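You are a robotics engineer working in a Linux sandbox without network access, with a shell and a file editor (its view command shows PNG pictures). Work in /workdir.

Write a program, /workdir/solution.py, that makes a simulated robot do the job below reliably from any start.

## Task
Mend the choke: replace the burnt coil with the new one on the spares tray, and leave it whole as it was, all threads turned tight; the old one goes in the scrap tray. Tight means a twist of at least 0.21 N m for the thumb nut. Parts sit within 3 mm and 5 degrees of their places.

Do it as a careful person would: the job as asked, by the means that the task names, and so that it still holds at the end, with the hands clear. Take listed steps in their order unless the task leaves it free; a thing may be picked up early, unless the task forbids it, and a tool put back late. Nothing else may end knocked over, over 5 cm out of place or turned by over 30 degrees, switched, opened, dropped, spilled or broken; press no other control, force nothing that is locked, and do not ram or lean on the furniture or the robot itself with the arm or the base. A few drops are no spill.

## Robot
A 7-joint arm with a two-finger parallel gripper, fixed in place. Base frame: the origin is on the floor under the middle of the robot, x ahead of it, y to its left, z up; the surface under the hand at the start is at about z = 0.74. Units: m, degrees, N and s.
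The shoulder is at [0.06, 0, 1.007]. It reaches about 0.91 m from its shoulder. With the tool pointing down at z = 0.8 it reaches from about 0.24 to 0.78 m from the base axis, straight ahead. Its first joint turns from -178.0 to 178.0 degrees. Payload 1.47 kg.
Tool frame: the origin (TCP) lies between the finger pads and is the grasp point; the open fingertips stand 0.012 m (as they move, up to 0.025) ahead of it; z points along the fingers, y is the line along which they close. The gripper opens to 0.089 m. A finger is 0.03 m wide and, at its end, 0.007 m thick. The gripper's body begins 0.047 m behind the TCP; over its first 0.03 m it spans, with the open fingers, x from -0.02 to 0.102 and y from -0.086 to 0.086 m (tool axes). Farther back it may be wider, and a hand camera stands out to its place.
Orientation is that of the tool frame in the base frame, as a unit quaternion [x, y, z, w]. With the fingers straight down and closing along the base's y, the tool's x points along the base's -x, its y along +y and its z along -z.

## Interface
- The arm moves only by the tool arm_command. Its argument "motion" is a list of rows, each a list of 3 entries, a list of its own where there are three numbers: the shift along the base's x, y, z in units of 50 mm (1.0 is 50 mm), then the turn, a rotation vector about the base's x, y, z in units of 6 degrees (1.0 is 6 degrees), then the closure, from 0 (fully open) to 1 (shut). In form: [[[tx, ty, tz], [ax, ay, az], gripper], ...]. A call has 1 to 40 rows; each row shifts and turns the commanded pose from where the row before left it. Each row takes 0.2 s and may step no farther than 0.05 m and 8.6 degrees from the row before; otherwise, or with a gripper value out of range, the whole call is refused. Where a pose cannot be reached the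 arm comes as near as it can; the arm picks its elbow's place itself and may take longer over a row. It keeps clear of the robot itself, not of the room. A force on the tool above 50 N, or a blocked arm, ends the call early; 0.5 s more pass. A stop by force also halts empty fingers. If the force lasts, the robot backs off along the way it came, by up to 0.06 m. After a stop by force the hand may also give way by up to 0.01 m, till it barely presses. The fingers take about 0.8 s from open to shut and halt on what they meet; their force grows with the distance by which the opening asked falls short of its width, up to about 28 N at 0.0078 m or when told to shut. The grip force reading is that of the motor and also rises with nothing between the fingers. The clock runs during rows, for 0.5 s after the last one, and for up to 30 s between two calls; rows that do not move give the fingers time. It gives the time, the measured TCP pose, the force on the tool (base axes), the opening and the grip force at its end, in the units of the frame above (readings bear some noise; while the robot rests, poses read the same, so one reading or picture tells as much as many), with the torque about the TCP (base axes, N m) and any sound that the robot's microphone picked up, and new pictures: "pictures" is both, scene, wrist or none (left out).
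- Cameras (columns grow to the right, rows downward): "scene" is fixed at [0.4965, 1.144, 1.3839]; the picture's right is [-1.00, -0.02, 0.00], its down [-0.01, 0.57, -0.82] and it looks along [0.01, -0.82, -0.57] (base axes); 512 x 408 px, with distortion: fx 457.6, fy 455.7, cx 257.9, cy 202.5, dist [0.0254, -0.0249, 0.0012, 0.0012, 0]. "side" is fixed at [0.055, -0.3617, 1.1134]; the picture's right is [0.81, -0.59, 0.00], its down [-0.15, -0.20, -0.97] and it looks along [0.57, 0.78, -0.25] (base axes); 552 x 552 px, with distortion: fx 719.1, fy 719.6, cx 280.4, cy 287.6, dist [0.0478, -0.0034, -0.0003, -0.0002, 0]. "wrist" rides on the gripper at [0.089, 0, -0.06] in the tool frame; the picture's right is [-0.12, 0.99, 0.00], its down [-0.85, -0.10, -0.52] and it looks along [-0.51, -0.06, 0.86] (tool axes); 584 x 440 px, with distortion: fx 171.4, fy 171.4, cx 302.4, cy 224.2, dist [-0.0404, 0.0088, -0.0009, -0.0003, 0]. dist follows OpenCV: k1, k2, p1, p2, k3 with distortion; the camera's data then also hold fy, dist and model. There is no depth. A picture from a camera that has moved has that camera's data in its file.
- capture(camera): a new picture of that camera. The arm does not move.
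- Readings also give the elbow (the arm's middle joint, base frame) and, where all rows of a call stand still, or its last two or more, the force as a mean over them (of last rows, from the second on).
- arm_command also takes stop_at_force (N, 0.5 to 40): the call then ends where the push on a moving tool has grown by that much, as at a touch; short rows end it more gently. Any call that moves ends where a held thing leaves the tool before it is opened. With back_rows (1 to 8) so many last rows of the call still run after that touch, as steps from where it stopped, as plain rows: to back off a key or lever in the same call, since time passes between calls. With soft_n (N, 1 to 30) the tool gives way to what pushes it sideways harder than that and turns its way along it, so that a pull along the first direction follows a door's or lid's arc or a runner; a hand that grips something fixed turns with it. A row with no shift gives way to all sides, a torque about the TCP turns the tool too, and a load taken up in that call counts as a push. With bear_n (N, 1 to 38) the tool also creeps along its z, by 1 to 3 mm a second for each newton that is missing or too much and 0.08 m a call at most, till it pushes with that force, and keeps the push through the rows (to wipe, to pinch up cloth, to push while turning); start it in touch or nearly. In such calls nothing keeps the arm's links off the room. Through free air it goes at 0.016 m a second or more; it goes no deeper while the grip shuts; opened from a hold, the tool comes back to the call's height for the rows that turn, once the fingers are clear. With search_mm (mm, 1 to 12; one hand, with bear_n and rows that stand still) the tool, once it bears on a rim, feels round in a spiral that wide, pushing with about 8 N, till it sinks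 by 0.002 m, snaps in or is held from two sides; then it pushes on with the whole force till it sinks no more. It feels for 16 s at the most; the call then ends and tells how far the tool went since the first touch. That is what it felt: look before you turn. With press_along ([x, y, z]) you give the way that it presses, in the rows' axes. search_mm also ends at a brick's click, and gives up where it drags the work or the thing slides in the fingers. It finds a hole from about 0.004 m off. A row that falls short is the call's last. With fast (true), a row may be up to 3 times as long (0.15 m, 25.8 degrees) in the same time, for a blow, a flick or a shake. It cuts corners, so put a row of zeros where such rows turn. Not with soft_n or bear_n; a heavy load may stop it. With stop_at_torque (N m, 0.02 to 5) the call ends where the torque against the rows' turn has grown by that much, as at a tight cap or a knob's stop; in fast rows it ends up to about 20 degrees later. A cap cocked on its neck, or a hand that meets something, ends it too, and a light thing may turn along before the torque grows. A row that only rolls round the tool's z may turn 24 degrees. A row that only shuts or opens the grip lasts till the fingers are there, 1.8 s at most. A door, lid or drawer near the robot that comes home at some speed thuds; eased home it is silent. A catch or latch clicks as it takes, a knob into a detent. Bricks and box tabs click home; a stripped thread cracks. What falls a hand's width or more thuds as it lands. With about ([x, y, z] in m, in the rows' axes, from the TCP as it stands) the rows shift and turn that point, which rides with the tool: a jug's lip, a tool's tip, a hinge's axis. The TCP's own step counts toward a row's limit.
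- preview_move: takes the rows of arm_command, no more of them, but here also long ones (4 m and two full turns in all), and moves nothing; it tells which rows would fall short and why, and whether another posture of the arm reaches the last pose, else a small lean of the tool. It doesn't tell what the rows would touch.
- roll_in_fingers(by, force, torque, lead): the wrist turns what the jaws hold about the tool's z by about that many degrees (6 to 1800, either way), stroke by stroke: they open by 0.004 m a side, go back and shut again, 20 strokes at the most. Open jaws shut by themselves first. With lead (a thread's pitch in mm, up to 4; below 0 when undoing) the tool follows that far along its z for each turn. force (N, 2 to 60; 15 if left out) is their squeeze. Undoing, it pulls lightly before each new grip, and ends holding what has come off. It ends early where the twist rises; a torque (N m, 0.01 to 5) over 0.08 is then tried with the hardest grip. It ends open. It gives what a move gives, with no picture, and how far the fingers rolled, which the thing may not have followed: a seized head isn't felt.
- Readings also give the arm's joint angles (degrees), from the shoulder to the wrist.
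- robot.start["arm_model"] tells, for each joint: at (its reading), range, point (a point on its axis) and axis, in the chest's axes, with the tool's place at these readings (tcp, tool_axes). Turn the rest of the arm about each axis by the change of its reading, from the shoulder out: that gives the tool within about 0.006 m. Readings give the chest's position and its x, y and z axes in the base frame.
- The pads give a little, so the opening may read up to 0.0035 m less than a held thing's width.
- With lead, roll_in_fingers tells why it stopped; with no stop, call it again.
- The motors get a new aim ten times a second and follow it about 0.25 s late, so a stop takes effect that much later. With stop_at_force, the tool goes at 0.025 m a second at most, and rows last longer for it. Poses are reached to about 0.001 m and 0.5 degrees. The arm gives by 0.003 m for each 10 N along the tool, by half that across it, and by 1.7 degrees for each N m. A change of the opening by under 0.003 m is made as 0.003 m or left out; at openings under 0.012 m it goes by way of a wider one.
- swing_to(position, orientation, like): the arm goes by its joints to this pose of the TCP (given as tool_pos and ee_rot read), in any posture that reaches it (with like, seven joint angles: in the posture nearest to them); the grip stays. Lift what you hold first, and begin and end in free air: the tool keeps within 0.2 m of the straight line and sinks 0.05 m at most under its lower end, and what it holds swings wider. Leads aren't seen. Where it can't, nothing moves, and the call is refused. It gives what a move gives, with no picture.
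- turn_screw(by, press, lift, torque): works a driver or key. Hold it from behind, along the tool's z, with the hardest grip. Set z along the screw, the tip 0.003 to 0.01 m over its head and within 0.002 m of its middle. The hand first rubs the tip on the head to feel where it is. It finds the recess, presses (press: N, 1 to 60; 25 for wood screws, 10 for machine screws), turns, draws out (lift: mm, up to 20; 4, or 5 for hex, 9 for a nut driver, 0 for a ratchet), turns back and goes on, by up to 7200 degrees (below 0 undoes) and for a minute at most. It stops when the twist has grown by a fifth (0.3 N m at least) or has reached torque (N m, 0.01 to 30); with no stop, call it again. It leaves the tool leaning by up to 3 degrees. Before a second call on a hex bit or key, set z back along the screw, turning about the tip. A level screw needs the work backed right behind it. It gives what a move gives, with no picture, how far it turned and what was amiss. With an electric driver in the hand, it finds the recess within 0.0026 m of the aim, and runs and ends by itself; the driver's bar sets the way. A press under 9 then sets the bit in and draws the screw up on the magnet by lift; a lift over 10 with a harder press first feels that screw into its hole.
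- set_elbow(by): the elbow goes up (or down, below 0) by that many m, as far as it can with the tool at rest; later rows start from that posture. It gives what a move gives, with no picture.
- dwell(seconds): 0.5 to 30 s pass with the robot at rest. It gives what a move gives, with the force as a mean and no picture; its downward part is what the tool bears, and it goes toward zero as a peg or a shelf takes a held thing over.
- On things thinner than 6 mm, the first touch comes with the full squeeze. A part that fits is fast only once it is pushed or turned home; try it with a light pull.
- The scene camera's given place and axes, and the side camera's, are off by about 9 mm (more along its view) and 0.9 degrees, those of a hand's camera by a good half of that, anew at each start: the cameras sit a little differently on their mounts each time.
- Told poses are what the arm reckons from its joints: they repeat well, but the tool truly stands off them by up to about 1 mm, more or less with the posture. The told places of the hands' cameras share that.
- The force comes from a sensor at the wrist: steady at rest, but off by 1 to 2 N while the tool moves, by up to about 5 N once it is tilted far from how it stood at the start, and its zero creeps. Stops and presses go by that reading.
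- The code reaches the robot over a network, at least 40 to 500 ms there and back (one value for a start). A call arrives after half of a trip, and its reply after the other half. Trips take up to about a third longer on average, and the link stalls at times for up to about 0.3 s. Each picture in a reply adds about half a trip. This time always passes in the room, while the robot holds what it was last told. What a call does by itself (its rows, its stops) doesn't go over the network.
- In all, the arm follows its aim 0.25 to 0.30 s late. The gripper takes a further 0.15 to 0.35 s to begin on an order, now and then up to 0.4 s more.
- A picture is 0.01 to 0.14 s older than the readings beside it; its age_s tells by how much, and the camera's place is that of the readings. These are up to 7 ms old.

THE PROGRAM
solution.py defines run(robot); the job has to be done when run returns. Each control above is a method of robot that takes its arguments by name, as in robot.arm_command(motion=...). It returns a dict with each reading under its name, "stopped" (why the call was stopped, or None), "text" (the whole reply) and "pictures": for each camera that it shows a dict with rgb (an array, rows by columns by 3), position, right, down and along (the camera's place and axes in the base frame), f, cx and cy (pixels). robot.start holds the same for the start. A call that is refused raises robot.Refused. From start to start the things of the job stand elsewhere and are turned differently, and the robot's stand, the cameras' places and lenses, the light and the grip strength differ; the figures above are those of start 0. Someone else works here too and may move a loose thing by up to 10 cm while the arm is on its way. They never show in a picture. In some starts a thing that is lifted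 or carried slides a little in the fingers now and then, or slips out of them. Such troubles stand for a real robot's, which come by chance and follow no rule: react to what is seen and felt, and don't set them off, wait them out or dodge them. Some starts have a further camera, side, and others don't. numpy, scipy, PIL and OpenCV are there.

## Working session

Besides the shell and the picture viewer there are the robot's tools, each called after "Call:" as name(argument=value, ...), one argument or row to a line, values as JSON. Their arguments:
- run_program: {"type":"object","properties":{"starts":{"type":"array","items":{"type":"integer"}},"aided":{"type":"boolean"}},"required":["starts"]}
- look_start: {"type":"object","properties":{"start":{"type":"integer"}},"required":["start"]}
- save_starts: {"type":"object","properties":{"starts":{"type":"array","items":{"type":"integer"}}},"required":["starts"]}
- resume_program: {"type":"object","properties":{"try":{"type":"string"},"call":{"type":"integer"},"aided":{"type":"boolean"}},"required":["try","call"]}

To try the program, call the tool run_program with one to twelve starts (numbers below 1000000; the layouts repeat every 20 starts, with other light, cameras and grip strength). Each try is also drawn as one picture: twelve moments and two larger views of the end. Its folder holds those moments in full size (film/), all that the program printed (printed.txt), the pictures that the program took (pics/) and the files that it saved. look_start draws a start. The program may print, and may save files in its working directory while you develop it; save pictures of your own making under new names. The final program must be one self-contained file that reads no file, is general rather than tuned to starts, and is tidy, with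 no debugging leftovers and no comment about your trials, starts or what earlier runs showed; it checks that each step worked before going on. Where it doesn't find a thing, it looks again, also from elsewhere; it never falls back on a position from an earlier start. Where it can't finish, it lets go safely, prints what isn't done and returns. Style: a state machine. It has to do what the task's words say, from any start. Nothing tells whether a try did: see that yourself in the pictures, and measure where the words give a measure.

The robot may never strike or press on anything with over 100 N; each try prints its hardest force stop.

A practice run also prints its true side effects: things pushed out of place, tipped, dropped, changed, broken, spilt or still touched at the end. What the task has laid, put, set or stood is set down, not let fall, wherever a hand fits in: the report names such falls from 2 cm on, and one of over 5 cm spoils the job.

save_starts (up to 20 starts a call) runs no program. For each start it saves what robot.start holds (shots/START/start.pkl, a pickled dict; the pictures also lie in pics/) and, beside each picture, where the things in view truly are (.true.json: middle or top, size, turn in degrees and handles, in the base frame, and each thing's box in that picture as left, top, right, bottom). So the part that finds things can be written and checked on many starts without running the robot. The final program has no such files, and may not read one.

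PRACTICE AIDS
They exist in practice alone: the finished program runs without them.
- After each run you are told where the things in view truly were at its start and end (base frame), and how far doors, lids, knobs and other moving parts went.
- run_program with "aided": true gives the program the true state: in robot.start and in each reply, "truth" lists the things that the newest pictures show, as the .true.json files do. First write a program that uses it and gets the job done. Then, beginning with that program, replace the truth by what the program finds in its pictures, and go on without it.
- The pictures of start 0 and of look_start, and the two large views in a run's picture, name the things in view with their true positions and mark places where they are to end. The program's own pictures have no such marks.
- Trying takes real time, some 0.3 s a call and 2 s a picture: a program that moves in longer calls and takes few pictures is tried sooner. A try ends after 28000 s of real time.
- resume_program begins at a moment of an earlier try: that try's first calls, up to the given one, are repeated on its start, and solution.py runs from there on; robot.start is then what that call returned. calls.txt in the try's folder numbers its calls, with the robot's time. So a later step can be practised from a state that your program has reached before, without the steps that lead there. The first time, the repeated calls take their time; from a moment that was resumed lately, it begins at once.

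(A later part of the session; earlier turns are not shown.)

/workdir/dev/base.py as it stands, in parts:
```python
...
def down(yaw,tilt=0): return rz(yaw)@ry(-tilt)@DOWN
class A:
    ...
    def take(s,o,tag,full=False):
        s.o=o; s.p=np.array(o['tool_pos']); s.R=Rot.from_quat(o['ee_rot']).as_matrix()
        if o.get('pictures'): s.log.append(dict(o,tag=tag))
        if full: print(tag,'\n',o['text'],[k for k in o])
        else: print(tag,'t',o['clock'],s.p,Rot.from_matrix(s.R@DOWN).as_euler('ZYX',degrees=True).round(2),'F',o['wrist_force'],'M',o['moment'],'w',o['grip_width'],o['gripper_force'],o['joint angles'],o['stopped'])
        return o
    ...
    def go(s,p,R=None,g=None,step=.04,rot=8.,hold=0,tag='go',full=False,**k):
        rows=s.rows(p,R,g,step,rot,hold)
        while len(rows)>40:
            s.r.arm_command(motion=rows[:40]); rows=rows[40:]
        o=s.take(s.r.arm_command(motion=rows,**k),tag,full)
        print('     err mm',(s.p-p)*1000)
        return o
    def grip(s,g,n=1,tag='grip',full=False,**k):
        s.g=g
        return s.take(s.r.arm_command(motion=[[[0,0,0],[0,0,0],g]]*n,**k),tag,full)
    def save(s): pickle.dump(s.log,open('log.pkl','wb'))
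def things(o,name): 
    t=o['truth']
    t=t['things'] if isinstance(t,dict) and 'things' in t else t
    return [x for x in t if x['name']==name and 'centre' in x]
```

View /workdir/view/a.png

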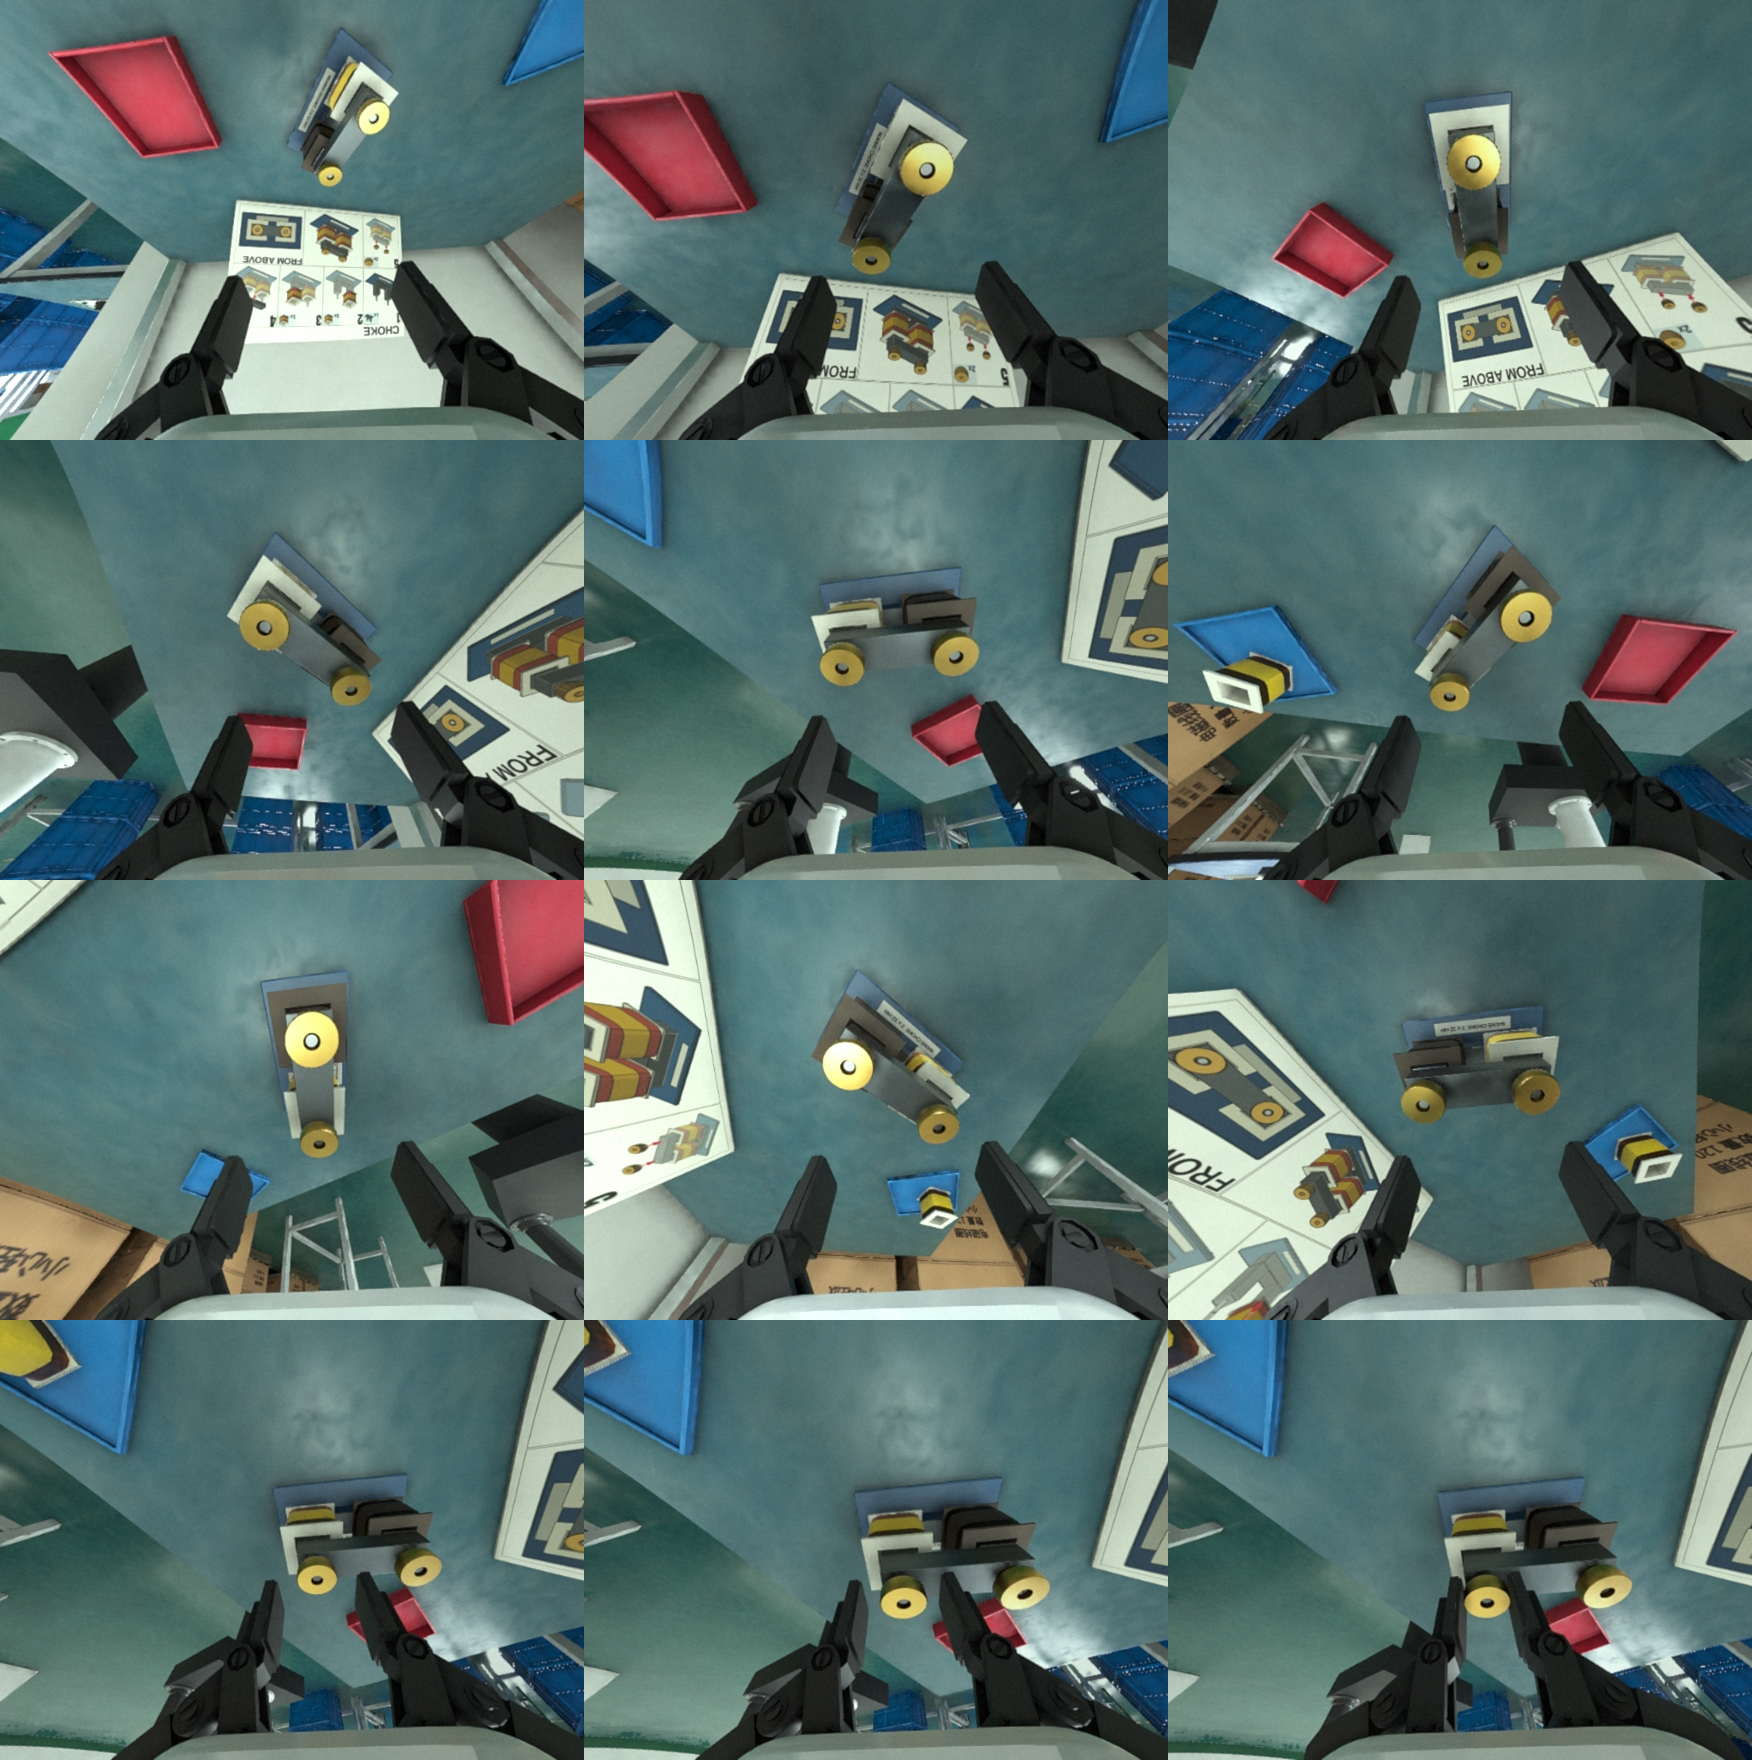

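```bash
cd /workdir; cat > dev/e2.py <<'E'
def run(robot):
    a=A(robot)
    try:
        for i in range(4):
            o=a.take(robot.roll_in_fingers(by=-720,lead=-1.0,force=25),'roll',full=True)
            a.grip(1 if o['gripper_force']>5 else .55,tag='pic',pictures='both')
            print([x for x in things(a.o,'thumb nut')],things(a.o,'choke core'))
            if o['gripper_force']>5: break
        a.go(a.p+[0,0,.03],step=.004,stop_at_force=5,pictures='both',hold=3)
        a.log.append(dict(robot.capture(camera='side'),tag='side'))
    finally: a.save()
E
cat dev/base.py dev/e2.py > solution.py
python3 -c "
import cv2,numpy as np
a=cv2.imread('runs/002_start0/pics/018_side.png')[250:420,210:380]
b=cv2.imread('runs/002_start0/pics/017_wrist.png')[150:320,260:430]
cv2.imwrite('view/a.png',cv2.resize(np.hstack([a,b]),None,fx=4.5,fy=4.5,interpolation=cv2.INTER_CUBIC))
"
```

```text
(no output)
```

View /workdir/view/a.png

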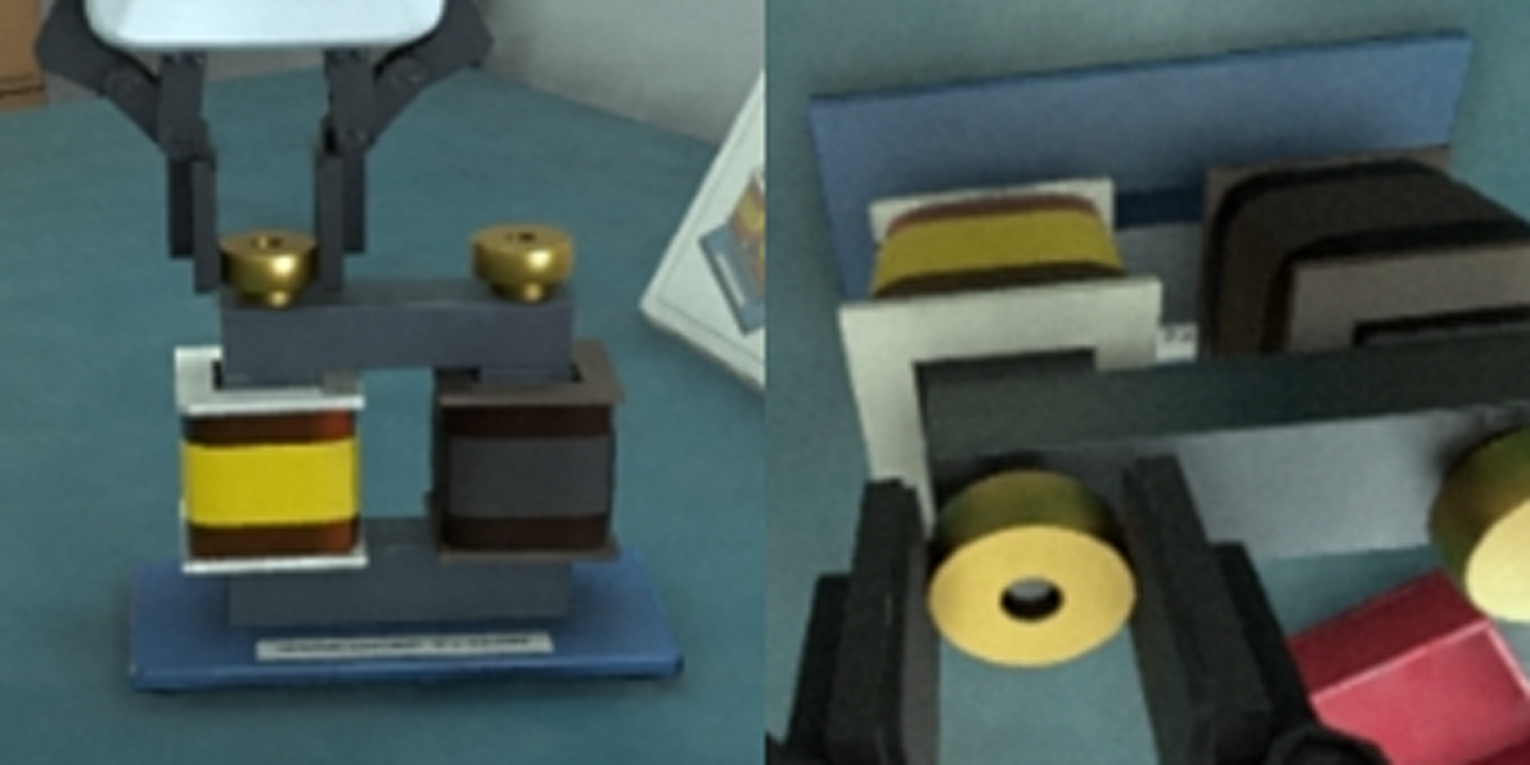

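Call:
resume_program(
  try="002_start0",
  call=14,
  aided=true,
)

```text
start 0: the program ran to its end; ended at 311 s after 10 calls; force stops 0; side effects: none; picture: runs/003_start0/film.png
truly, at the start (base frame, m): choke core middle [0.608, 0.352, 0.799], turned -33.0 degrees; coil middle [0.577, 0.372, 0.797], turned -33.0 degrees; coil middle [0.493, 0.652, 0.77], turned 68.0 degrees; yoke bar middle [0.608, 0.352, 0.836], turned -33.0 degrees; thumb nut middle [0.577, 0.372, 0.854], turned -33.0 degrees; thumb nut middle [0.639, 0.332, 0.854], turned -33.0 degrees; burnt coil middle [0.639, 0.331, 0.797], turned -33.0 degrees; scrap tray top [0.566, 0.101, 0.744], turned -90.0 degrees; scrap tray middle [0.566, 0.101, 0.753], turned -90.0 degrees
truly, at the end (base frame, m): choke core middle [0.608, 0.352, 0.799], turned -33.0 degrees; coil middle [0.577, 0.372, 0.797], turned -33.0 degrees; coil middle [0.493, 0.652, 0.77], turned 68.0 degrees; yoke bar middle [0.608, 0.352, 0.836], turned -33.0 degrees; thumb nut middle [0.577, 0.371, 0.86], turned 3.0 degrees; thumb nut middle [0.639, 0.331, 0.854], turned -33.0 degrees; burnt coil middle [0.639, 0.331, 0.797], turned -33.0 degrees; scrap tray top [0.566, 0.101, 0.744], turned -90.0 degrees; scrap tray middle [0.566, 0.101, 0.753], turned -90.0 degrees; spares tray middle [0.513, 0.649, 0.746], turned -75.0 degrees; leaflet middle [0.91, 0.314, 0.873], turned -106.0 degrees
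rce: 0.1
joint angles: [27.5, 37.0, 10.7, 80.0, -5.9, 62.9, -10.9]
elbow: [0.248, 0.109, 1.21]
chest position: [-0.0001, 0.0002, 1.0069]
chest axes: [[1.0, 0.0, 0.0], [0.0, 1.0, 0.0], [0.0, 0.0, 1.0]]
fingers rolled: -592.0
strokes: 6 ['stopped', 'text', 'clock', 'tool_pos', 'ee_rot', 'wrist_force', 'mean force', 'moment', 'grip_width', 'gripper_force', 'joint angles', 'elbow', 'chest position', 'chest axes', 'fingers rolled', 'strokes', 'truth', 'pictures']
pic t 228.7 [0.577  0.371  0.8814] [-130.47    0.84   -1.  ] F [0.0, 0.3, 0.3] M [-0.03, 0.01, -0.01] w 0.0404 0.1 [27.5, 37.0, 10.7, 80.0, -5.9, 62.9, -10.9] None
[{'name': 'thumb nut', 'centre': [0.577, 0.372, 0.86], 'size': [0.029, 0.028, 0.016], 'yaw': 157.0, 'tilt': 0, 'foot_top_z': [0.852, 0.868]}, {'name': 'thumb nut', 'centre': [0.639, 0.332, 0.854], 'size': [0.029, 0.028, 0.016], 'yaw': -33.0, 'tilt': 0, 'foot_top_z': [0.846, 0.862]}] [{'name': 'choke core', 'centre': [0.608, 0.352, 0.799], 'size': [0.158, 0.088, 0.118], 'yaw': -33.0, 'tilt': 0, 'foot_top_z': [0.74, 0.858]}]
roll 
 clock: 306.6
tool_pos: [0.5763, 0.3704, 0.8842]
ee_rot: [0.983, -0.183, -0.002, -0.005]
wrist_force: [0.3, 0.4, 0.3]
mean force: [0.18, 0.42, 0.17]
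moment: [-0.06, 0.05, -0.01]
grip_width: 0.0424
gripper_force: 0.1
joint angles: [35.4, 36.6, 0.0, 79.4, 0.7, 63.8, 56.2]
elbow: [0.2369, 0.126, 1.2109]
chest position: [-0.0001, 0.0002, 1.0069]
chest axes: [[1.0, 0.0, 0.0], [0.0, 1.0, 0.0], [0.0, 0.0, 1.0]]
fingers rolled: -465.0
strokes: 8 ['stopped', 'text', 'clock', 'tool_pos', 'ee_rot', 'wrist_force', 'mean force', 'moment', 'grip_width', 'gripper_force', 'joint angles', 'elbow', 'chest position', 'chest axes', 'fingers rolled', 'strokes', 'truth', 'pictures']
pic t 308.0 [0.5763 0.3704 0.8842] [158.91  -0.33  -0.52] F [0.0, 0.5, 0.3] M [-0.08, 0.01, -0.01] w 0.0396 0.0 [35.4, 36.6, 0.0, 79.4, 0.7, 63.8, 56.2] None
[{'name': 'thumb nut', 'centre': [0.577, 0.371, 0.86], 'size': [0.029, 0.028, 0.016], 'yaw': 3.0, 'tilt': 0, 'foot_top_z': [0.852, 0.868]}, {'name': 'thumb nut', 'centre': [0.639, 0.331, 0.854], 'size': [0.029, 0.028, 0.016], 'yaw': -33.0, 'tilt': 0, 'foot_top_z': [0.846, 0.862]}] [{'name': 'choke core', 'centre': [0.608, 0.352, 0.799], 'size': [0.158, 0.088, 0.118], 'yaw': -33.0, 'tilt': 0, 'foot_top_z': [0.74, 0.858]}]
go t 310.8 [0.5761 0.3702 0.9148] [158.91  -0.33  -0.52] F [0.1, 0.5, -0.1] M [-0.07, 0.03, -0.01] w 0.0396 0.0 [35.4, 35.1, 0.0, 76.6, 0.7, 68.0, 56.3] None
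     err mm [-0.2 -0.2  0.6]
```

```bash
cd /workdir; grep -v -e chest -e elbow runs/003_start0/printed.txt | cut -c1-220 | head -45
```

```text
start t 29.3 [0.5773 0.3715 0.8744] [-123.13    0.05    0.16] F [2.5, -1.9, 0.1] M [0.08, 0.21, 0.02] w 0.0293 27.6 [69.5, 49.5, -51.9, 77.6, 39.0, 71.3, -41.6] None
roll 
 clock: 95.8
tool_pos: [0.577, 0.3714, 0.8765]
ee_rot: [0.878, 0.479, 0.003, -0.006]
wrist_force: [0.0, 0.1, 0.2]
mean force: [0.07, 0.1, 0.14]
moment: [-0.02, 0.01, -0.01]
grip_width: 0.0445
gripper_force: 0.1
joint angles: [39.5, 37.2, -5.5, 79.9, 4.4, 62.6, -24.1]
fingers rolled: -720.0
pic t 97.0 [0.577  0.3715 0.8765] [-122.77    0.63   -0.44] F [0.0, 0.2, 0.2] M [-0.03, 0.02, -0.01] w 0.0396 0.1 [39.5, 37.2, -5.5, 79.9, 4.4, 62.6, -24.1] None
[{'name': 'thumb nut', 'centre': [0.577, 0.372, 0.856], 'size': [0.029, 0.028, 0.016], 'yaw': -34.0, 'tilt': 0, 'foot_top_z': [0.848, 0.864]}, {'name': 'thumb nut', 'centre': [0.639, 0.332, 0.854], 'size': [0.029, 0.028,
roll 
 clock: 163.3
tool_pos: [0.5771, 0.371, 0.8792]
ee_rot: [0.877, 0.48, 0.005, -0.009]
wrist_force: [-0.1, 0.3, 0.3]
mean force: [0.01, 0.28, 0.12]
moment: [-0.03, -0.01, -0.01]
grip_width: 0.0445
gripper_force: 0.0
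joint angles: [29.3, 36.9, 8.3, 80.1, -4.4, 62.6, -19.5]
fingers rolled: -720.0
pic t 164.5 [0.5771 0.371  0.8792] [-122.62    1.     -0.63] F [0.0, 0.3, 0.3] M [-0.05, 0.0, -0.01] w 0.0396 0.0 [29.3, 36.9, 8.3, 80.1, -4.4, 62.6, -19.5] None
[{'name': 'thumb nut', 'centre': [0.577, 0.372, 0.859], 'size': [0.029, 0.028, 0.016], 'yaw': -35.0, 'tilt': 0, 'foot_top_z': [0.851, 0.867]}, {'name': 'thumb nut', 'centre': [0.639, 0.332, 0.854], 'size': [0.029, 0.028,
roll 
 clock: 227.5
tool_pos: [0.577, 0.371, 0.8814]
ee_rot: [0.908, 0.419, 0.003, -0.011]
wrist_force: [0.1, 0.3, 0.3]
mean force: [0.0, 0.31, 0.14]
moment: [-0.04, 0.02, 0.0]
grip_width: 0.0445
gripper_force: 0.1
joint angles: [27.5, 37.0, 10.7, 80.0, -5.9, 62.9, -10.9]
fingers rolled: -592.0
pic t 228.7 [0.577  0.371  0.8814] [-130.47    0.84   -1.  ] F [0.0, 0.3, 0.3] M [-0.03, 0.01, -0.01] w 0.0404 0.1 [27.5, 37.0, 10.7, 80.0, -5.9, 62.9, -10.9] None
[{'name': 'thumb nut', 'centre': [0.577, 0.372, 0.86], 'size': [0.029, 0.028, 0.016], 'yaw': 157.0, 'tilt': 0, 'foot_top_z': [0.852, 0.868]}, {'name': 'thumb nut', 'centre': [0.639, 0.332, 0.854], 'size': [0.029, 0.028, 
roll 
 clock: 306.6
tool_pos: [0.5763, 0.3704, 0.8842]
ee_rot: [0.983, -0.183, -0.002, -0.005]
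wrist_force: [0.3, 0.4, 0.3]
```

View /workdir/runs/003_start0/film.png

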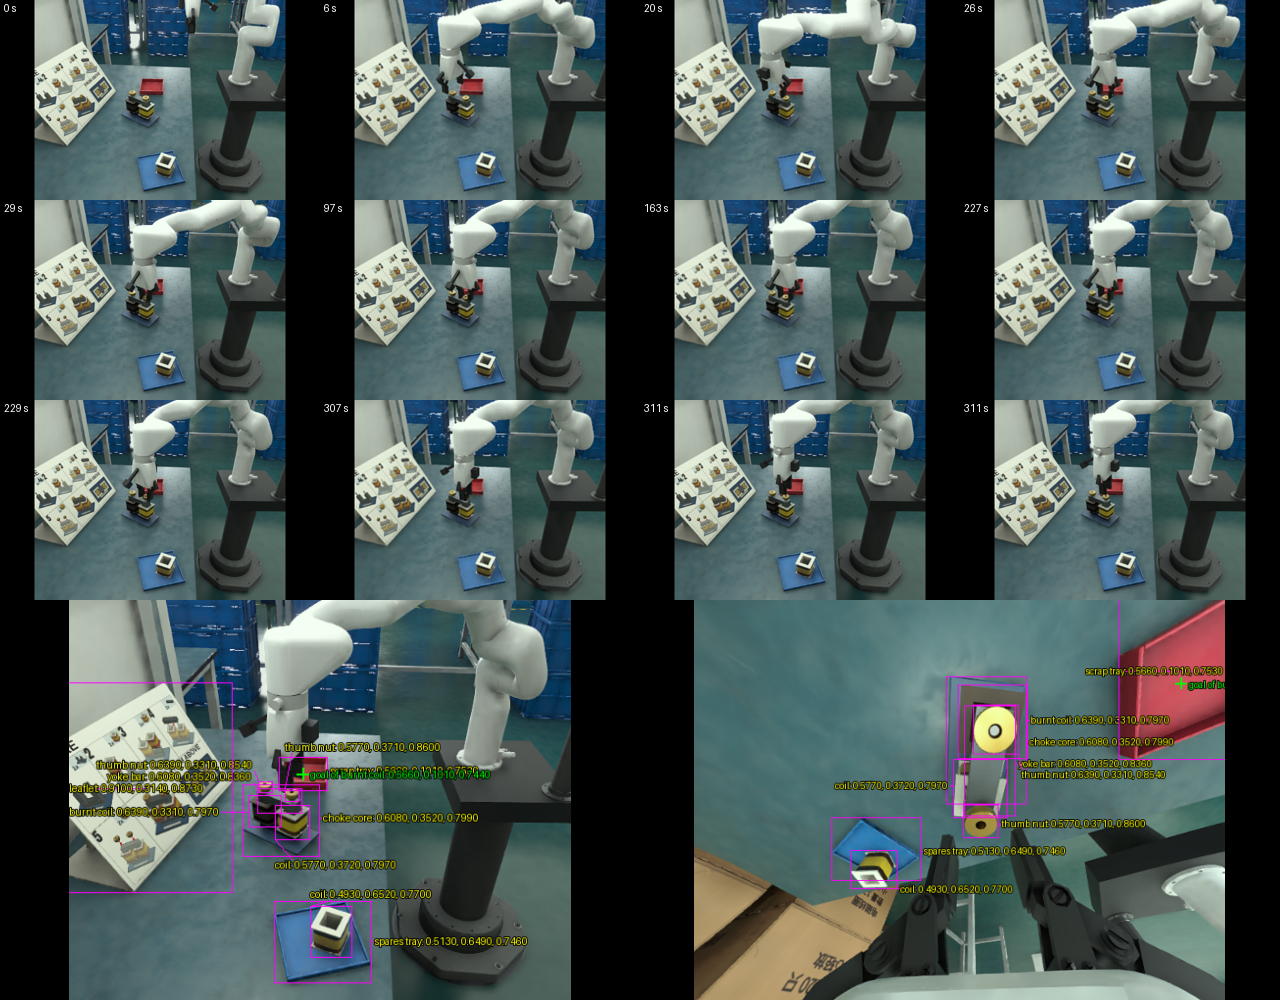

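```bash
cd /workdir; cat > dev/e3.py <<'E'
Z=[0,0,0]
def show(a,*names):
    for n in names: print('   ',n,[(x['centre'],x['yaw'],x['tilt']) for x in things(a.o,n)])
def roll(a,deg,g,lead=1.25,step=24,**k):
    n=int(np.ceil(abs(deg)/step)); ax=-a.R[:,2]
    return [[[0,0,lead*deg/360/n/50],(ax*deg/n/6).tolist(),g]]*n
def run(robot):
    a=A(robot)
    try:
        for i in range(6):
            a.take(robot.arm_command(motion=roll(a,1,1,0)+[[Z,Z,1]]*2),'small')
        a.take(robot.arm_command(motion=roll(a,24,1,0,step=3),stop_at_torque=.5),'r24')
        try: a.take(robot.arm_command(motion=roll(a,90,1,step=23),pictures='wrist'),'r90')
        except robot.Refused as e:
            print(e); a.take(robot.arm_command(motion=roll(a,90,1,0,step=23),pictures='wrist'),'r90')
        show(a,'thumb nut','choke core')
        for i in range(6):
            rows=[[Z,Z,.55]]+roll(a,-299,.55,0,23)+[[[0,0,1.04/50],Z,.55]]+[[Z,Z,1]]
            a.take(robot.arm_command(motion=rows),'back')
            a.take(robot.arm_command(motion=roll(a,150,1,0,23)),'half')
            a.take(robot.arm_command(motion=roll(a,149,1,0,23),pictures='wrist'),'end')
            show(a,'thumb nut','choke core')
        a.g=1
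        a.go(a.p+[0,0,.02],step=.002,stop_at_force=4,pictures='both',hold=3)
        show(a,'thumb nut','choke core')
        a.log.append(dict(robot.capture(camera='side'),tag='side'))
        for i in range(3): a.grip(1,2,tag='zero')
        for i in range(8): a.take(robot.arm_command(motion=[[[.2/50,0,0],Z,1]]),'x+.2')
        for i in range(6): a.take(robot.arm_command(motion=[[[0,0,10/50*(-1)**i],Z,1]]),'z10')
    finally: a.save()
E
cat dev/base.py dev/e3.py > solution.py
```

```text
(no output)
```

Call:
resume_program(
  try="002_start0",
  call=14,
  aided=true,
)

```text
start 0: the program ran to its end; ended at 112 s after 45 calls; force stops 0; side effects: ck nut1 is still touched; picture: runs/004_start0/film.png
truly, at the start (base frame, m): choke core middle [0.608, 0.352, 0.799], turned -33.0 degrees; coil middle [0.577, 0.372, 0.797], turned -33.0 degrees; coil middle [0.493, 0.652, 0.77], turned 68.0 degrees; yoke bar middle [0.608, 0.352, 0.836], turned -33.0 degrees; thumb nut middle [0.577, 0.372, 0.854], turned -33.0 degrees; thumb nut middle [0.639, 0.332, 0.854], turned -33.0 degrees; burnt coil middle [0.639, 0.331, 0.797], turned -33.0 degrees; scrap tray top [0.566, 0.101, 0.744], turned -90.0 degrees; scrap tray middle [0.566, 0.101, 0.753], turned -90.0 degrees
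truly, at the end (base frame, m): choke core middle [0.608, 0.352, 0.799], turned -33.0 degrees; coil middle [0.577, 0.372, 0.797], turned -33.0 degrees; coil middle [0.493, 0.652, 0.77], turned 68.0 degrees; yoke bar middle [0.608, 0.352, 0.836], turned -33.0 degrees; thumb nut middle [0.579, 0.373, 0.88], turned 76.0 degrees; thumb nut middle [0.639, 0.332, 0.854], turned -33.0 degrees; burnt coil middle [0.639, 0.332, 0.797], turned -33.0 degrees; scrap tray top [0.566, 0.101, 0.744], turned -90.0 degrees; scrap tray middle [0.566, 0.101, 0.753], turned -90.0 degrees; spares tray middle [0.513, 0.649, 0.746], turned -75.0 degrees; leaflet middle [0.91, 0.314, 0.873], turned -106.0 degrees
.02, 0.02, 0.0] w 0.0289 27.5 [59.1, 40.3, -33.8, 77.4, 22.5, 68.3, -153.2] None
zero t 101.1 [0.5768 0.3721 0.8999] [-3.21 -0.68  0.13] F [0.0, 0.0, -0.6] M [0.0, 0.01, -0.01] w 0.0289 27.9 [59.1, 40.3, -33.8, 77.4, 22.5, 68.3, -153.2] None
x+.2 t 101.9 [0.5768 0.3721 0.8999] [-3.21 -0.68  0.13] F [0.0, 0.1, -0.7] M [0.0, 0.01, -0.01] w 0.0289 28.2 [59.1, 40.3, -33.8, 77.4, 22.5, 68.3, -153.2] None
x+.2 t 102.7 [0.5768 0.3721 0.8999] [-3.21 -0.68  0.13] F [0.1, 0.1, -0.6] M [-0.01, 0.03, 0.0] w 0.0289 28.1 [59.1, 40.3, -33.8, 77.4, 22.5, 68.3, -153.2] None
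x+.2 t 103.5 [0.5768 0.3721 0.8999] [-3.21 -0.68  0.13] F [0.2, 0.1, -0.8] M [0.0, 0.04, -0.01] w 0.0289 28.1 [59.1, 40.3, -33.8, 77.4, 22.5, 68.3, -153.2] None
x+.2 t 104.3 [0.5779 0.372  0.8998] [-3.21 -0.57  0.13] F [0.0, 0.1, -0.6] M [-0.02, 0.0, -0.02] w 0.0289 27.8 [58.9, 40.5, -33.7, 77.1, 22.5, 68.4, -153.3] None
x+.2 t 105.1 [0.5779 0.372  0.9005] [-3.21 -0.68  0.25] F [0.1, 0.0, -0.6] M [-0.01, 0.01, -0.01] w 0.0289 27.8 [58.9, 40.5, -33.7, 77.1, 22.5, 68.5, -153.3] None
x+.2 t 105.8 [0.5779 0.372  0.9004] [-3.21 -0.68  0.13] F [-0.1, 0.1, -0.7] M [-0.01, 0.0, -0.01] w 0.0289 28.0 [58.9, 40.5, -33.7, 77.1, 22.5, 68.5, -153.3] None
x+.2 t 106.6 [0.5779 0.372  0.9004] [-3.21 -0.68  0.13] F [0.0, 0.1, -0.8] M [-0.02, 0.0, 0.0] w 0.0289 28.2 [58.9, 40.5, -33.7, 77.1, 22.5, 68.5, -153.3] None
x+.2 t 107.4 [0.5779 0.372  0.9004] [-3.21 -0.68  0.13] F [0.1, 0.1, -0.7] M [-0.01, 0.02, -0.01] w 0.0289 27.9 [58.9, 40.5, -33.7, 77.1, 22.5, 68.5, -153.3] None
z10 t 108.2 [0.5788 0.3715 0.9097] [-3.21 -0.57  0.13] F [0.2, 0.1, -1.0] M [0.0, 0.04, -0.01] w 0.0289 28.0 [58.6, 40.1, -33.7, 76.0, 22.1, 69.8, -153.0] None
z10 t 109.0 [0.5778 0.3715 0.9   ] [-3.21 -0.68  0.25] F [0.0, 0.2, -0.4] M [-0.03, 0.01, -0.02] w 0.0289 28.1 [58.6, 40.3, -33.3, 77.2, 22.2, 68.3, -153.2] None
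z10 t 109.8 [0.5785 0.3716 0.9099] [-3.21 -0.68  0.13] F [0.3, 0.2, -0.7] M [-0.02, 0.04, 0.0] w 0.0289 27.8 [58.4, 39.9, -33.3, 76.2, 21.8, 69.6, -152.9] None
z10 t 110.6 [0.5789 0.372  0.9006] [-3.21 -0.68  0.25] F [0.4, 0.2, -0.3] M [-0.01, 0.06, -0.01] w 0.0289 28.4 [58.3, 40.3, -32.9, 77.0, 21.9, 68.3, -153.0] None
z10 t 111.4 [0.5782 0.3717 0.91  ] [-3.21 -0.68  0.13] F [0.0, 0.0, -0.6] M [0.0, 0.02, -0.02] w 0.0289 27.9 [58.1, 39.7, -32.9, 76.2, 21.4, 69.6, -152.7] None
z10 t 112.2 [0.5786 0.3717 0.9009] [-3.21 -0.68  0.25] F [0.4, 0.0, -0.5] M [0.0, 0.07, -0.01] w 0.0289 28.0 [58.0, 40.1, -32.5, 77.1, 21.6, 68.3, -152.8] None
```

```bash
cd /workdir; cut -c1-220 runs/004_start0/printed.txt
```

```text
start t 29.3 [0.5773 0.3715 0.8744] [-123.13    0.05    0.16] F [2.5, -1.9, 0.1] M [0.08, 0.21, 0.02] w 0.0293 27.6 [69.5, 49.5, -51.9, 77.6, 39.0, 71.3, -41.6] None
small t 30.6 [0.5773 0.3715 0.8744] [-122.2     0.04    0.16] F [1.1, -2.4, 0.1] M [-0.04, -0.03, -0.07] w 0.0293 28.1 [69.3, 49.5, -51.7, 77.4, 38.8, 71.3, -42.3] None
small t 31.8 [0.5773 0.3714 0.8743] [-121.33    0.2     0.11] F [-0.5, -2.9, 0.8] M [-0.2, -0.17, -0.03] w 0.0293 28.4 [69.2, 49.2, -51.5, 77.7, 38.8, 71.0, -43.3] None
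small t 33.0 [0.5773 0.3715 0.8743] [-120.41    0.1     0.06] F [-1.0, -3.4, 1.4] M [-0.18, -0.08, 0.0] w 0.0293 27.3 [69.1, 49.2, -51.3, 77.6, 38.6, 71.1, -44.1] None
small t 34.2 [0.5773 0.3715 0.8743] [-119.33    0.04    0.16] F [-0.5, -3.1, 1.2] M [-0.18, -0.14, -0.01] w 0.0293 27.9 [69.0, 49.2, -51.1, 77.4, 38.3, 71.2, -44.9] None
small t 35.4 [0.5773 0.3715 0.8742] [-118.15    0.1     0.06] F [1.7, -1.2, 0.1] M [0.06, 0.02, -0.02] w 0.0293 28.3 [68.9, 49.0, -50.9, 77.6, 38.2, 70.9, -46.1] None
small t 36.6 [0.5773 0.3715 0.8742] [-117.33    0.04    0.16] F [-0.4, -2.6, 0.3] M [0.0, 0.02, -0.02] w 0.0293 28.2 [68.7, 48.9, -50.6, 77.5, 38.0, 71.0, -46.9] None
r24 t 38.8 [0.577  0.3716 0.8743] [-93.   0.   0.] F [0.2, -0.8, 0.1] M [-0.02, 0.01, -0.01] w 0.0293 28.3 [66.9, 47.3, -47.1, 77.7, 35.0, 69.8, -69.8] None
r90 t 40.1 [0.5764 0.3711 0.8745] [-2.75  0.11 -0.12] F [-3.5, -2.6, 1.5] M [0.02, 0.02, -0.03] w 0.0293 28.0 [58.4, 42.0, -32.7, 78.6, 23.3, 66.2, -154.3] None
    thumb nut [([0.577, 0.372, 0.854], 87.0, 0), ([0.639, 0.332, 0.854], -33.0, 0)]
    choke core [([0.608, 0.352, 0.799], -33.0, 0)]
back t 45.5 [0.5774 0.3717 0.876 ] [57.9   0.01 -0.26] F [2.5, 0.0, 0.1] M [-0.04, -0.08, -0.01] w 0.0289 27.7 [77.4, 63.8, -74.8, 75.3, 60.5, 83.3, 129.4] None
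half t 47.5 [0.5764 0.3708 0.876 ] [-151.87    0.17    0.75] F [-3.7, -2.9, 3.3] M [-0.05, 0.03, -0.04] w 0.0289 28.1 [71.9, 51.8, -56.7, 77.3, 42.6, 73.1, -14.3] None
end t 49.5 [0.5773 0.3711 0.8763] [-2.98 -0.81 -0.44] F [1.6, -2.1, 2.0] M [0.01, 0.01, 0.01] w 0.0283 27.5 [57.9, 41.3, -31.4, 79.0, 21.2, 65.3, -152.8] None
    thumb nut [([0.577, 0.372, 0.855], 29.0, 0), ([0.639, 0.332, 0.854], -33.0, 0)]
    choke core [([0.608, 0.352, 0.799], -33.0, 0)]
back t 54.7 [0.5771 0.3717 0.8764] [57.64  0.46 -1.32] F [-0.1, 0.3, 0.2] M [-0.01, 0.02, 0.0] w 0.0289 28.0 [78.0, 64.1, -75.4, 75.5, 60.1, 82.9, 130.1] None
half t 56.7 [0.5767 0.3712 0.8767] [-152.34    0.31    1.14] F [-1.5, -2.1, 0.9] M [0.18, 0.02, 0.01] w 0.0279 27.7 [72.5, 52.3, -57.7, 77.2, 43.0, 73.3, -13.9] None
end t 58.7 [0.5765 0.3712 0.8768] [-3.09 -1.15 -0.31] F [-2.3, -3.3, 0.7] M [0.2, -0.07, -0.04] w 0.0279 27.9 [59.5, 41.3, -33.3, 80.0, 22.5, 64.7, -153.4] None
    thumb nut [([0.577, 0.372, 0.856], -38.0, 0), ([0.639, 0.332, 0.854], -33.0, 0)]
    choke core [([0.608, 0.352, 0.799], -33.0, 0)]
back t 63.6 [0.5772 0.3721 0.8776] [58.   -0.26 -1.19] F [0.2, 0.1, 0.1] M [-0.02, 0.01, -0.01] w 0.0293 27.7 [78.5, 64.1, -75.8, 76.3, 60.8, 82.5, 129.3] None
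half t 65.6 [0.5755 0.3705 0.8778] [-151.76    0.69    0.53] F [-2.9, -2.2, 1.0] M [0.11, 0.1, -0.04] w 0.0293 28.4 [72.9, 51.7, -57.8, 78.3, 43.5, 72.8, -15.0] None
end t 67.6 [0.5775 0.3709 0.8779] [-2.87 -0.68  0.25] F [2.3, -1.5, 0.2] M [0.03, -0.07, 0.0] w 0.0293 28.0 [59.3, 41.6, -33.7, 79.4, 23.6, 65.5, -154.4] None
    thumb nut [([0.577, 0.372, 0.857], -101.0, 0), ([0.639, 0.332, 0.854], -33.0, 0)]
    choke core [([0.608, 0.352, 0.799], -33.0, 0)]
back t 72.6 [0.5774 0.3718 0.8784] [57.8  -0.38 -0.73] F [2.0, -0.4, 0.0] M [-0.06, -0.01, -0.02] w 0.0293 27.8 [78.1, 63.6, -75.3, 76.1, 60.6, 82.7, 129.4] None
half t 74.7 [0.5762 0.3708 0.8788] [-151.87    0.36    0.44] F [-2.7, -3.1, 1.6] M [0.06, 0.23, -0.03] w 0.0293 28.1 [72.6, 51.9, -57.9, 77.7, 43.5, 73.4, -14.8] None
end t 76.7 [0.5775 0.3709 0.8786] [-2.87 -0.45  0.24] F [1.9, -1.3, 0.2] M [0.02, -0.08, -0.02] w 0.0293 28.1 [59.1, 41.6, -33.7, 79.0, 23.7, 65.9, -154.4] None
    thumb nut [([0.577, 0.372, 0.858], -162.0, 0), ([0.639, 0.332, 0.854], -33.0, 0)]
    choke core [([0.608, 0.352, 0.799], -33.0, 0)]
back t 81.6 [0.5775 0.3721 0.8793] [57.75 -0.48 -0.79] F [2.6, -0.2, 0.1] M [-0.04, -0.02, -0.03] w 0.0283 27.4 [78.2, 63.6, -75.5, 76.1, 60.7, 82.7, 129.5] None
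half t 83.6 [0.5757 0.3706 0.8792] [-152.34    0.81    0.55] F [-2.3, -2.8, 1.5] M [0.14, 0.22, -0.03] w 0.0283 28.0 [73.0, 51.6, -58.0, 78.2, 43.6, 72.9, -14.5] None
end t 85.6 [0.5775 0.3708 0.8796] [-3.21 -1.14  0.38] F [1.7, -2.0, 0.0] M [0.21, 0.02, -0.03] w 0.0279 27.8 [59.5, 41.0, -33.6, 80.0, 23.3, 64.8, -154.0] None
    thumb nut [([0.577, 0.372, 0.86], 140.0, 0), ([0.639, 0.332, 0.854], -33.0, 0)]
    choke core [([0.608, 0.352, 0.799], -33.0, 0)]
back t 90.5 [0.5771 0.3715 0.8806] [58.   -0.62 -1.  ] F [1.5, -0.5, 0.3] M [-0.01, 0.01, -0.02] w 0.0293 27.8 [78.6, 63.4, -75.6, 76.6, 60.5, 82.4, 129.1] None
half t 92.5 [0.5764 0.3707 0.8808] [-151.65    0.83    0.45] F [-2.9, -3.5, 1.3] M [-0.05, 0.05, -0.04] w 0.0289 27.6 [72.9, 51.6, -58.0, 78.0, 43.6, 73.1, -15.1] None
end t 94.5 [0.5772 0.3716 0.8809] [-2.98 -0.57  0.01] F [-1.1, -2.8, 2.4] M [-0.08, 0.07, -0.01] w 0.0289 28.0 [59.3, 41.5, -33.7, 78.9, 23.3, 66.1, -154.0] None
    thumb nut [([0.577, 0.372, 0.861], 76.0, 1), ([0.639, 0.332, 0.854], -33.0, 0)]
    choke core [([0.608, 0.352, 0.799], -33.0, 0)]
go t 97.9 [0.5768 0.3721 0.8999] [-3.21 -0.68  0.13] F [0.1, 0.1, -0.5] M [-0.01, 0.01, -0.01] w 0.0289 28.0 [59.1, 40.3, -33.8, 77.4, 22.5, 68.3, -153.2] None
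     err mm [-0.4  0.5 -1. ]
    thumb nut [([0.577, 0.373, 0.879], 76.0, 1), ([0.639, 0.332, 0.854], -33.0, 0)]
    choke core [([0.608, 0.352, 0.799], -33.0, 0)]
zero t 99.1 [0.5768 0.3721 0.8999] [-3.21 -0.68  0.13] F [-0.1, 0.3, -0.6] M [-0.03, 0.01, 0.0] w 0.0289 27.1 [59.1, 40.3, -33.8, 77.4, 22.5, 68.3, -153.2] None
zero t 100.1 [0.5768 0.3721 0.8999] [-3.21 -0.68  0.13] F [0.1, 0.2, -0.6] M [-0.02, 0.02, 0.0] w 0.0289 27.5 [59.1, 40.3, -33.8, 77.4, 22.5, 68.3, -153.2] None
zero t 101.1 [0.5768 0.3721 0.8999] [-3.21 -0.68  0.13] F [0.0, 0.0, -0.6] M [0.0, 0.01, -0.01] w 0.0289 27.9 [59.1, 40.3, -33.8, 77.4, 22.5, 68.3, -153.2] None
x+.2 t 101.9 [0.5768 0.3721 0.8999] [-3.21 -0.68  0.13] F [0.0, 0.1, -0.7] M [0.0, 0.01, -0.01] w 0.0289 28.2 [59.1, 40.3, -33.8, 77.4, 22.5, 68.3, -153.2] None
x+.2 t 102.7 [0.5768 0.3721 0.8999] [-3.21 -0.68  0.13] F [0.1, 0.1, -0.6] M [-0.01, 0.03, 0.0] w 0.0289 28.1 [59.1, 40.3, -33.8, 77.4, 22.5, 68.3, -153.2] None
x+.2 t 103.5 [0.5768 0.3721 0.8999] [-3.21 -0.68  0.13] F [0.2, 0.1, -0.8] M [0.0, 0.04, -0.01] w 0.0289 28.1 [59.1, 40.3, -33.8, 77.4, 22.5, 68.3, -153.2] None
x+.2 t 104.3 [0.5779 0.372  0.8998] [-3.21 -0.57  0.13] F [0.0, 0.1, -0.6] M [-0.02, 0.0, -0.02] w 0.0289 27.8 [58.9, 40.5, -33.7, 77.1, 22.5, 68.4, -153.3] None
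x+.2 t 105.1 [0.5779 0.372  0.9005] [-3.21 -0.68  0.25] F [0.1, 0.0, -0.6] M [-0.01, 0.01, -0.01] w 0.0289 27.8 [58.9, 40.5, -33.7, 77.1, 22.5, 68.5, -153.3] None
x+.2 t 105.8 [0.5779 0.372  0.9004] [-3.21 -0.68  0.13] F [-0.1, 0.1, -0.7] M [-0.01, 0.0, -0.01] w 0.0289 28.0 [58.9, 40.5, -33.7, 77.1, 22.5, 68.5, -153.3] None
x+.2 t 106.6 [0.5779 0.372  0.9004] [-3.21 -0.68  0.13] F [0.0, 0.1, -0.8] M [-0.02, 0.0, 0.0] w 0.0289 28.2 [58.9, 40.5, -33.7, 77.1, 22.5, 68.5, -153.3] None
x+.2 t 107.4 [0.5779 0.372  0.9004] [-3.21 -0.68  0.13] F [0.1, 0.1, -0.7] M [-0.01, 0.02, -0.01] w 0.0289 27.9 [58.9, 40.5, -33.7, 77.1, 22.5, 68.5, -153.3] None
z10 t 108.2 [0.5788 0.3715 0.9097] [-3.21 -0.57  0.13] F [0.2, 0.1, -1.0] M [0.0, 0.04, -0.01] w 0.0289 28.0 [58.6, 40.1, -33.7, 76.0, 22.1, 69.8, -153.0] None
z10 t 109.0 [0.5778 0.3715 0.9   ] [-3.21 -0.68  0.25] F [0.0, 0.2, -0.4] M [-0.03, 0.01, -0.02] w 0.0289 28.1 [58.6, 40.3, -33.3, 77.2, 22.2, 68.3, -153.2] None
z10 t 109.8 [0.5785 0.3716 0.9099] [-3.21 -0.68  0.13] F [0.3, 0.2, -0.7] M [-0.02, 0.04, 0.0] w 0.0289 27.8 [58.4, 39.9, -33.3, 76.2, 21.8, 69.6, -152.9] None
z10 t 110.6 [0.5789 0.372  0.9006] [-3.21 -0.68  0.25] F [0.4, 0.2, -0.3] M [-0.01, 0.06, -0.01] w 0.0289 28.4 [58.3, 40.3, -32.9, 77.0, 21.9, 68.3, -153.0] None
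z10 t 111.4 [0.5782 0.3717 0.91  ] [-3.21 -0.68  0.13] F [0.0, 0.0, -0.6] M [0.0, 0.02, -0.02] w 0.0289 27.9 [58.1, 39.7, -32.9, 76.2, 21.4, 69.6, -152.7] None
z10 t 112.2 [0.5786 0.3717 0.9009] [-3.21 -0.68  0.25] F [0.4, 0.0, -0.5] M [0.0, 0.07, -0.01] w 0.0289 28.0 [58.0, 40.1, -32.5, 77.1, 21.6, 68.3, -152.8] None
```

```bash
cd /workdir; cat >> dev/base.py <<'E'
Z=[0,0,0]
def show(a,*names):
    for n in names: print('   ',n,[(x['centre'],x['yaw'],x['tilt']) for x in things(a.o,n)])
def roll(a,deg,g,lead=1.25,step=23,**k):
    n=int(np.ceil(abs(deg)/step))
    return [[[0,0,lead*deg/360/n/50],[0,0,deg/n/6],g]]*n
def G(w): return float(np.clip(1-w/.0888,0,1))
def side(a): a.log.append(dict(a.r.capture(camera='side'),tag='side'))
E
cat > dev/e4.py <<'E'
def run(robot):
    a=A(robot)
    try:
        a.go([.50,.26,.91],down(-123))
        a.go([.50,.26,.785],down(-123),pictures='wrist',hold=2)
        a.go([.50,.26,.76],down(-123),step=.002,stop_at_force=3,full=True)
        a.grip(1,3,pictures='wrist'); show(a,'thumb nut')
        a.grip(G(.045)); a.go([.50,.26,.80],pictures='wrist',hold=2); show(a,'thumb nut')
        a.go([.50,.26,.92]); a.go([.639,.3318,.92],down(-123)); a.go([.639,.3318,.8745],down(-123),step=.01,pictures='wrist')
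        a.take(robot.arm_command(motion=roll(a,-180,a.g,0)),'pre')
        for i in range(6):
            a.grip(1)
            if i==0:
                for k in range(4): a.take(robot.arm_command(motion=roll(a,.5,1,0)+[[Z,Z,1]]*2),'small')
            a.take(robot.arm_command(motion=roll(a,299,1),pictures='wrist'),'end'); show(a,'thumb nut')
            if i<5: a.take(robot.arm_command(motion=[[Z,Z,.55]]+roll(a,-299,.55,0)),'back')
        a.go(a.p+[0,0,.02],step=.002,stop_at_force=4,pictures='wrist',hold=3)
        a.go([.639,.3318,.92],down(-123))
        a.go([.47,.33,.92],down(-123))
        a.go([.47,.33,.785],down(-123),pictures='wrist',hold=2)
        a.go([.47,.33,.76],down(-123),step=.002,stop_at_force=3)
        a.grip(G(.055)); a.go([.47,.33,.92],pictures='wrist',hold=2); show(a,'thumb nut')
        a.go([.608,.352,.92],down(-213),pictures='wrist',hold=2)
        a.go([.608,.352,.89],down(-123),pictures='wrist',hold=2); side(a)
        a.go([.608,.352,.89],down(-213),pictures='wrist',hold=2)
        a.go([.608,.352,.853],down(-213),step=.005,stop_at_force=5,pictures='wrist',hold=2)
        a.grip(1,3,pictures='wrist')
        a.go([.608,.352,.90],down(-213),step=.003,stop_at_force=10,pictures='both',hold=3,full=True); show(a,'yoke bar','choke core'); side(a)
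        a.go([.608,.352,.93],down(-213),pictures='wrist',hold=2); side(a)
        a.go([.50,.47,.93],down(-213),pictures='wrist',hold=2); show(a,'yoke bar')
        a.go([.50,.47,.78],down(-213))
        a.go([.50,.47,.755],down(-213),step=.002,stop_at_force=5)
        a.grip(G(.088)); a.go([.50,.47,.80],pictures='wrist',hold=2); show(a,'yoke bar')
        a.go([.50,.47,.92])
        a.go([.608,.352,.89],down(-123),pictures='wrist',hold=2); side(a)
        a.go([.639,.3318,.89],down(-213),pictures='wrist',hold=2)
        a.go([.639,.3318,.825],down(-213),step=.005,stop_at_force=5,pictures='wrist',hold=2); side(a)
        a.grip(1,3,pictures='wrist'); side(a)
        a.go([.639,.3318,.93],down(-213),step=.004,stop_at_force=10,pictures='both',hold=3,full=True); show(a,'burnt coil','choke core'); side(a)
    finally: a.save()
E
cat dev/base.py dev/e4.py > solution.py; tail -2 runs/004_start0/calls.txt
```

```text
58 111.4 s arm_command
59 112.2 s arm_command
```

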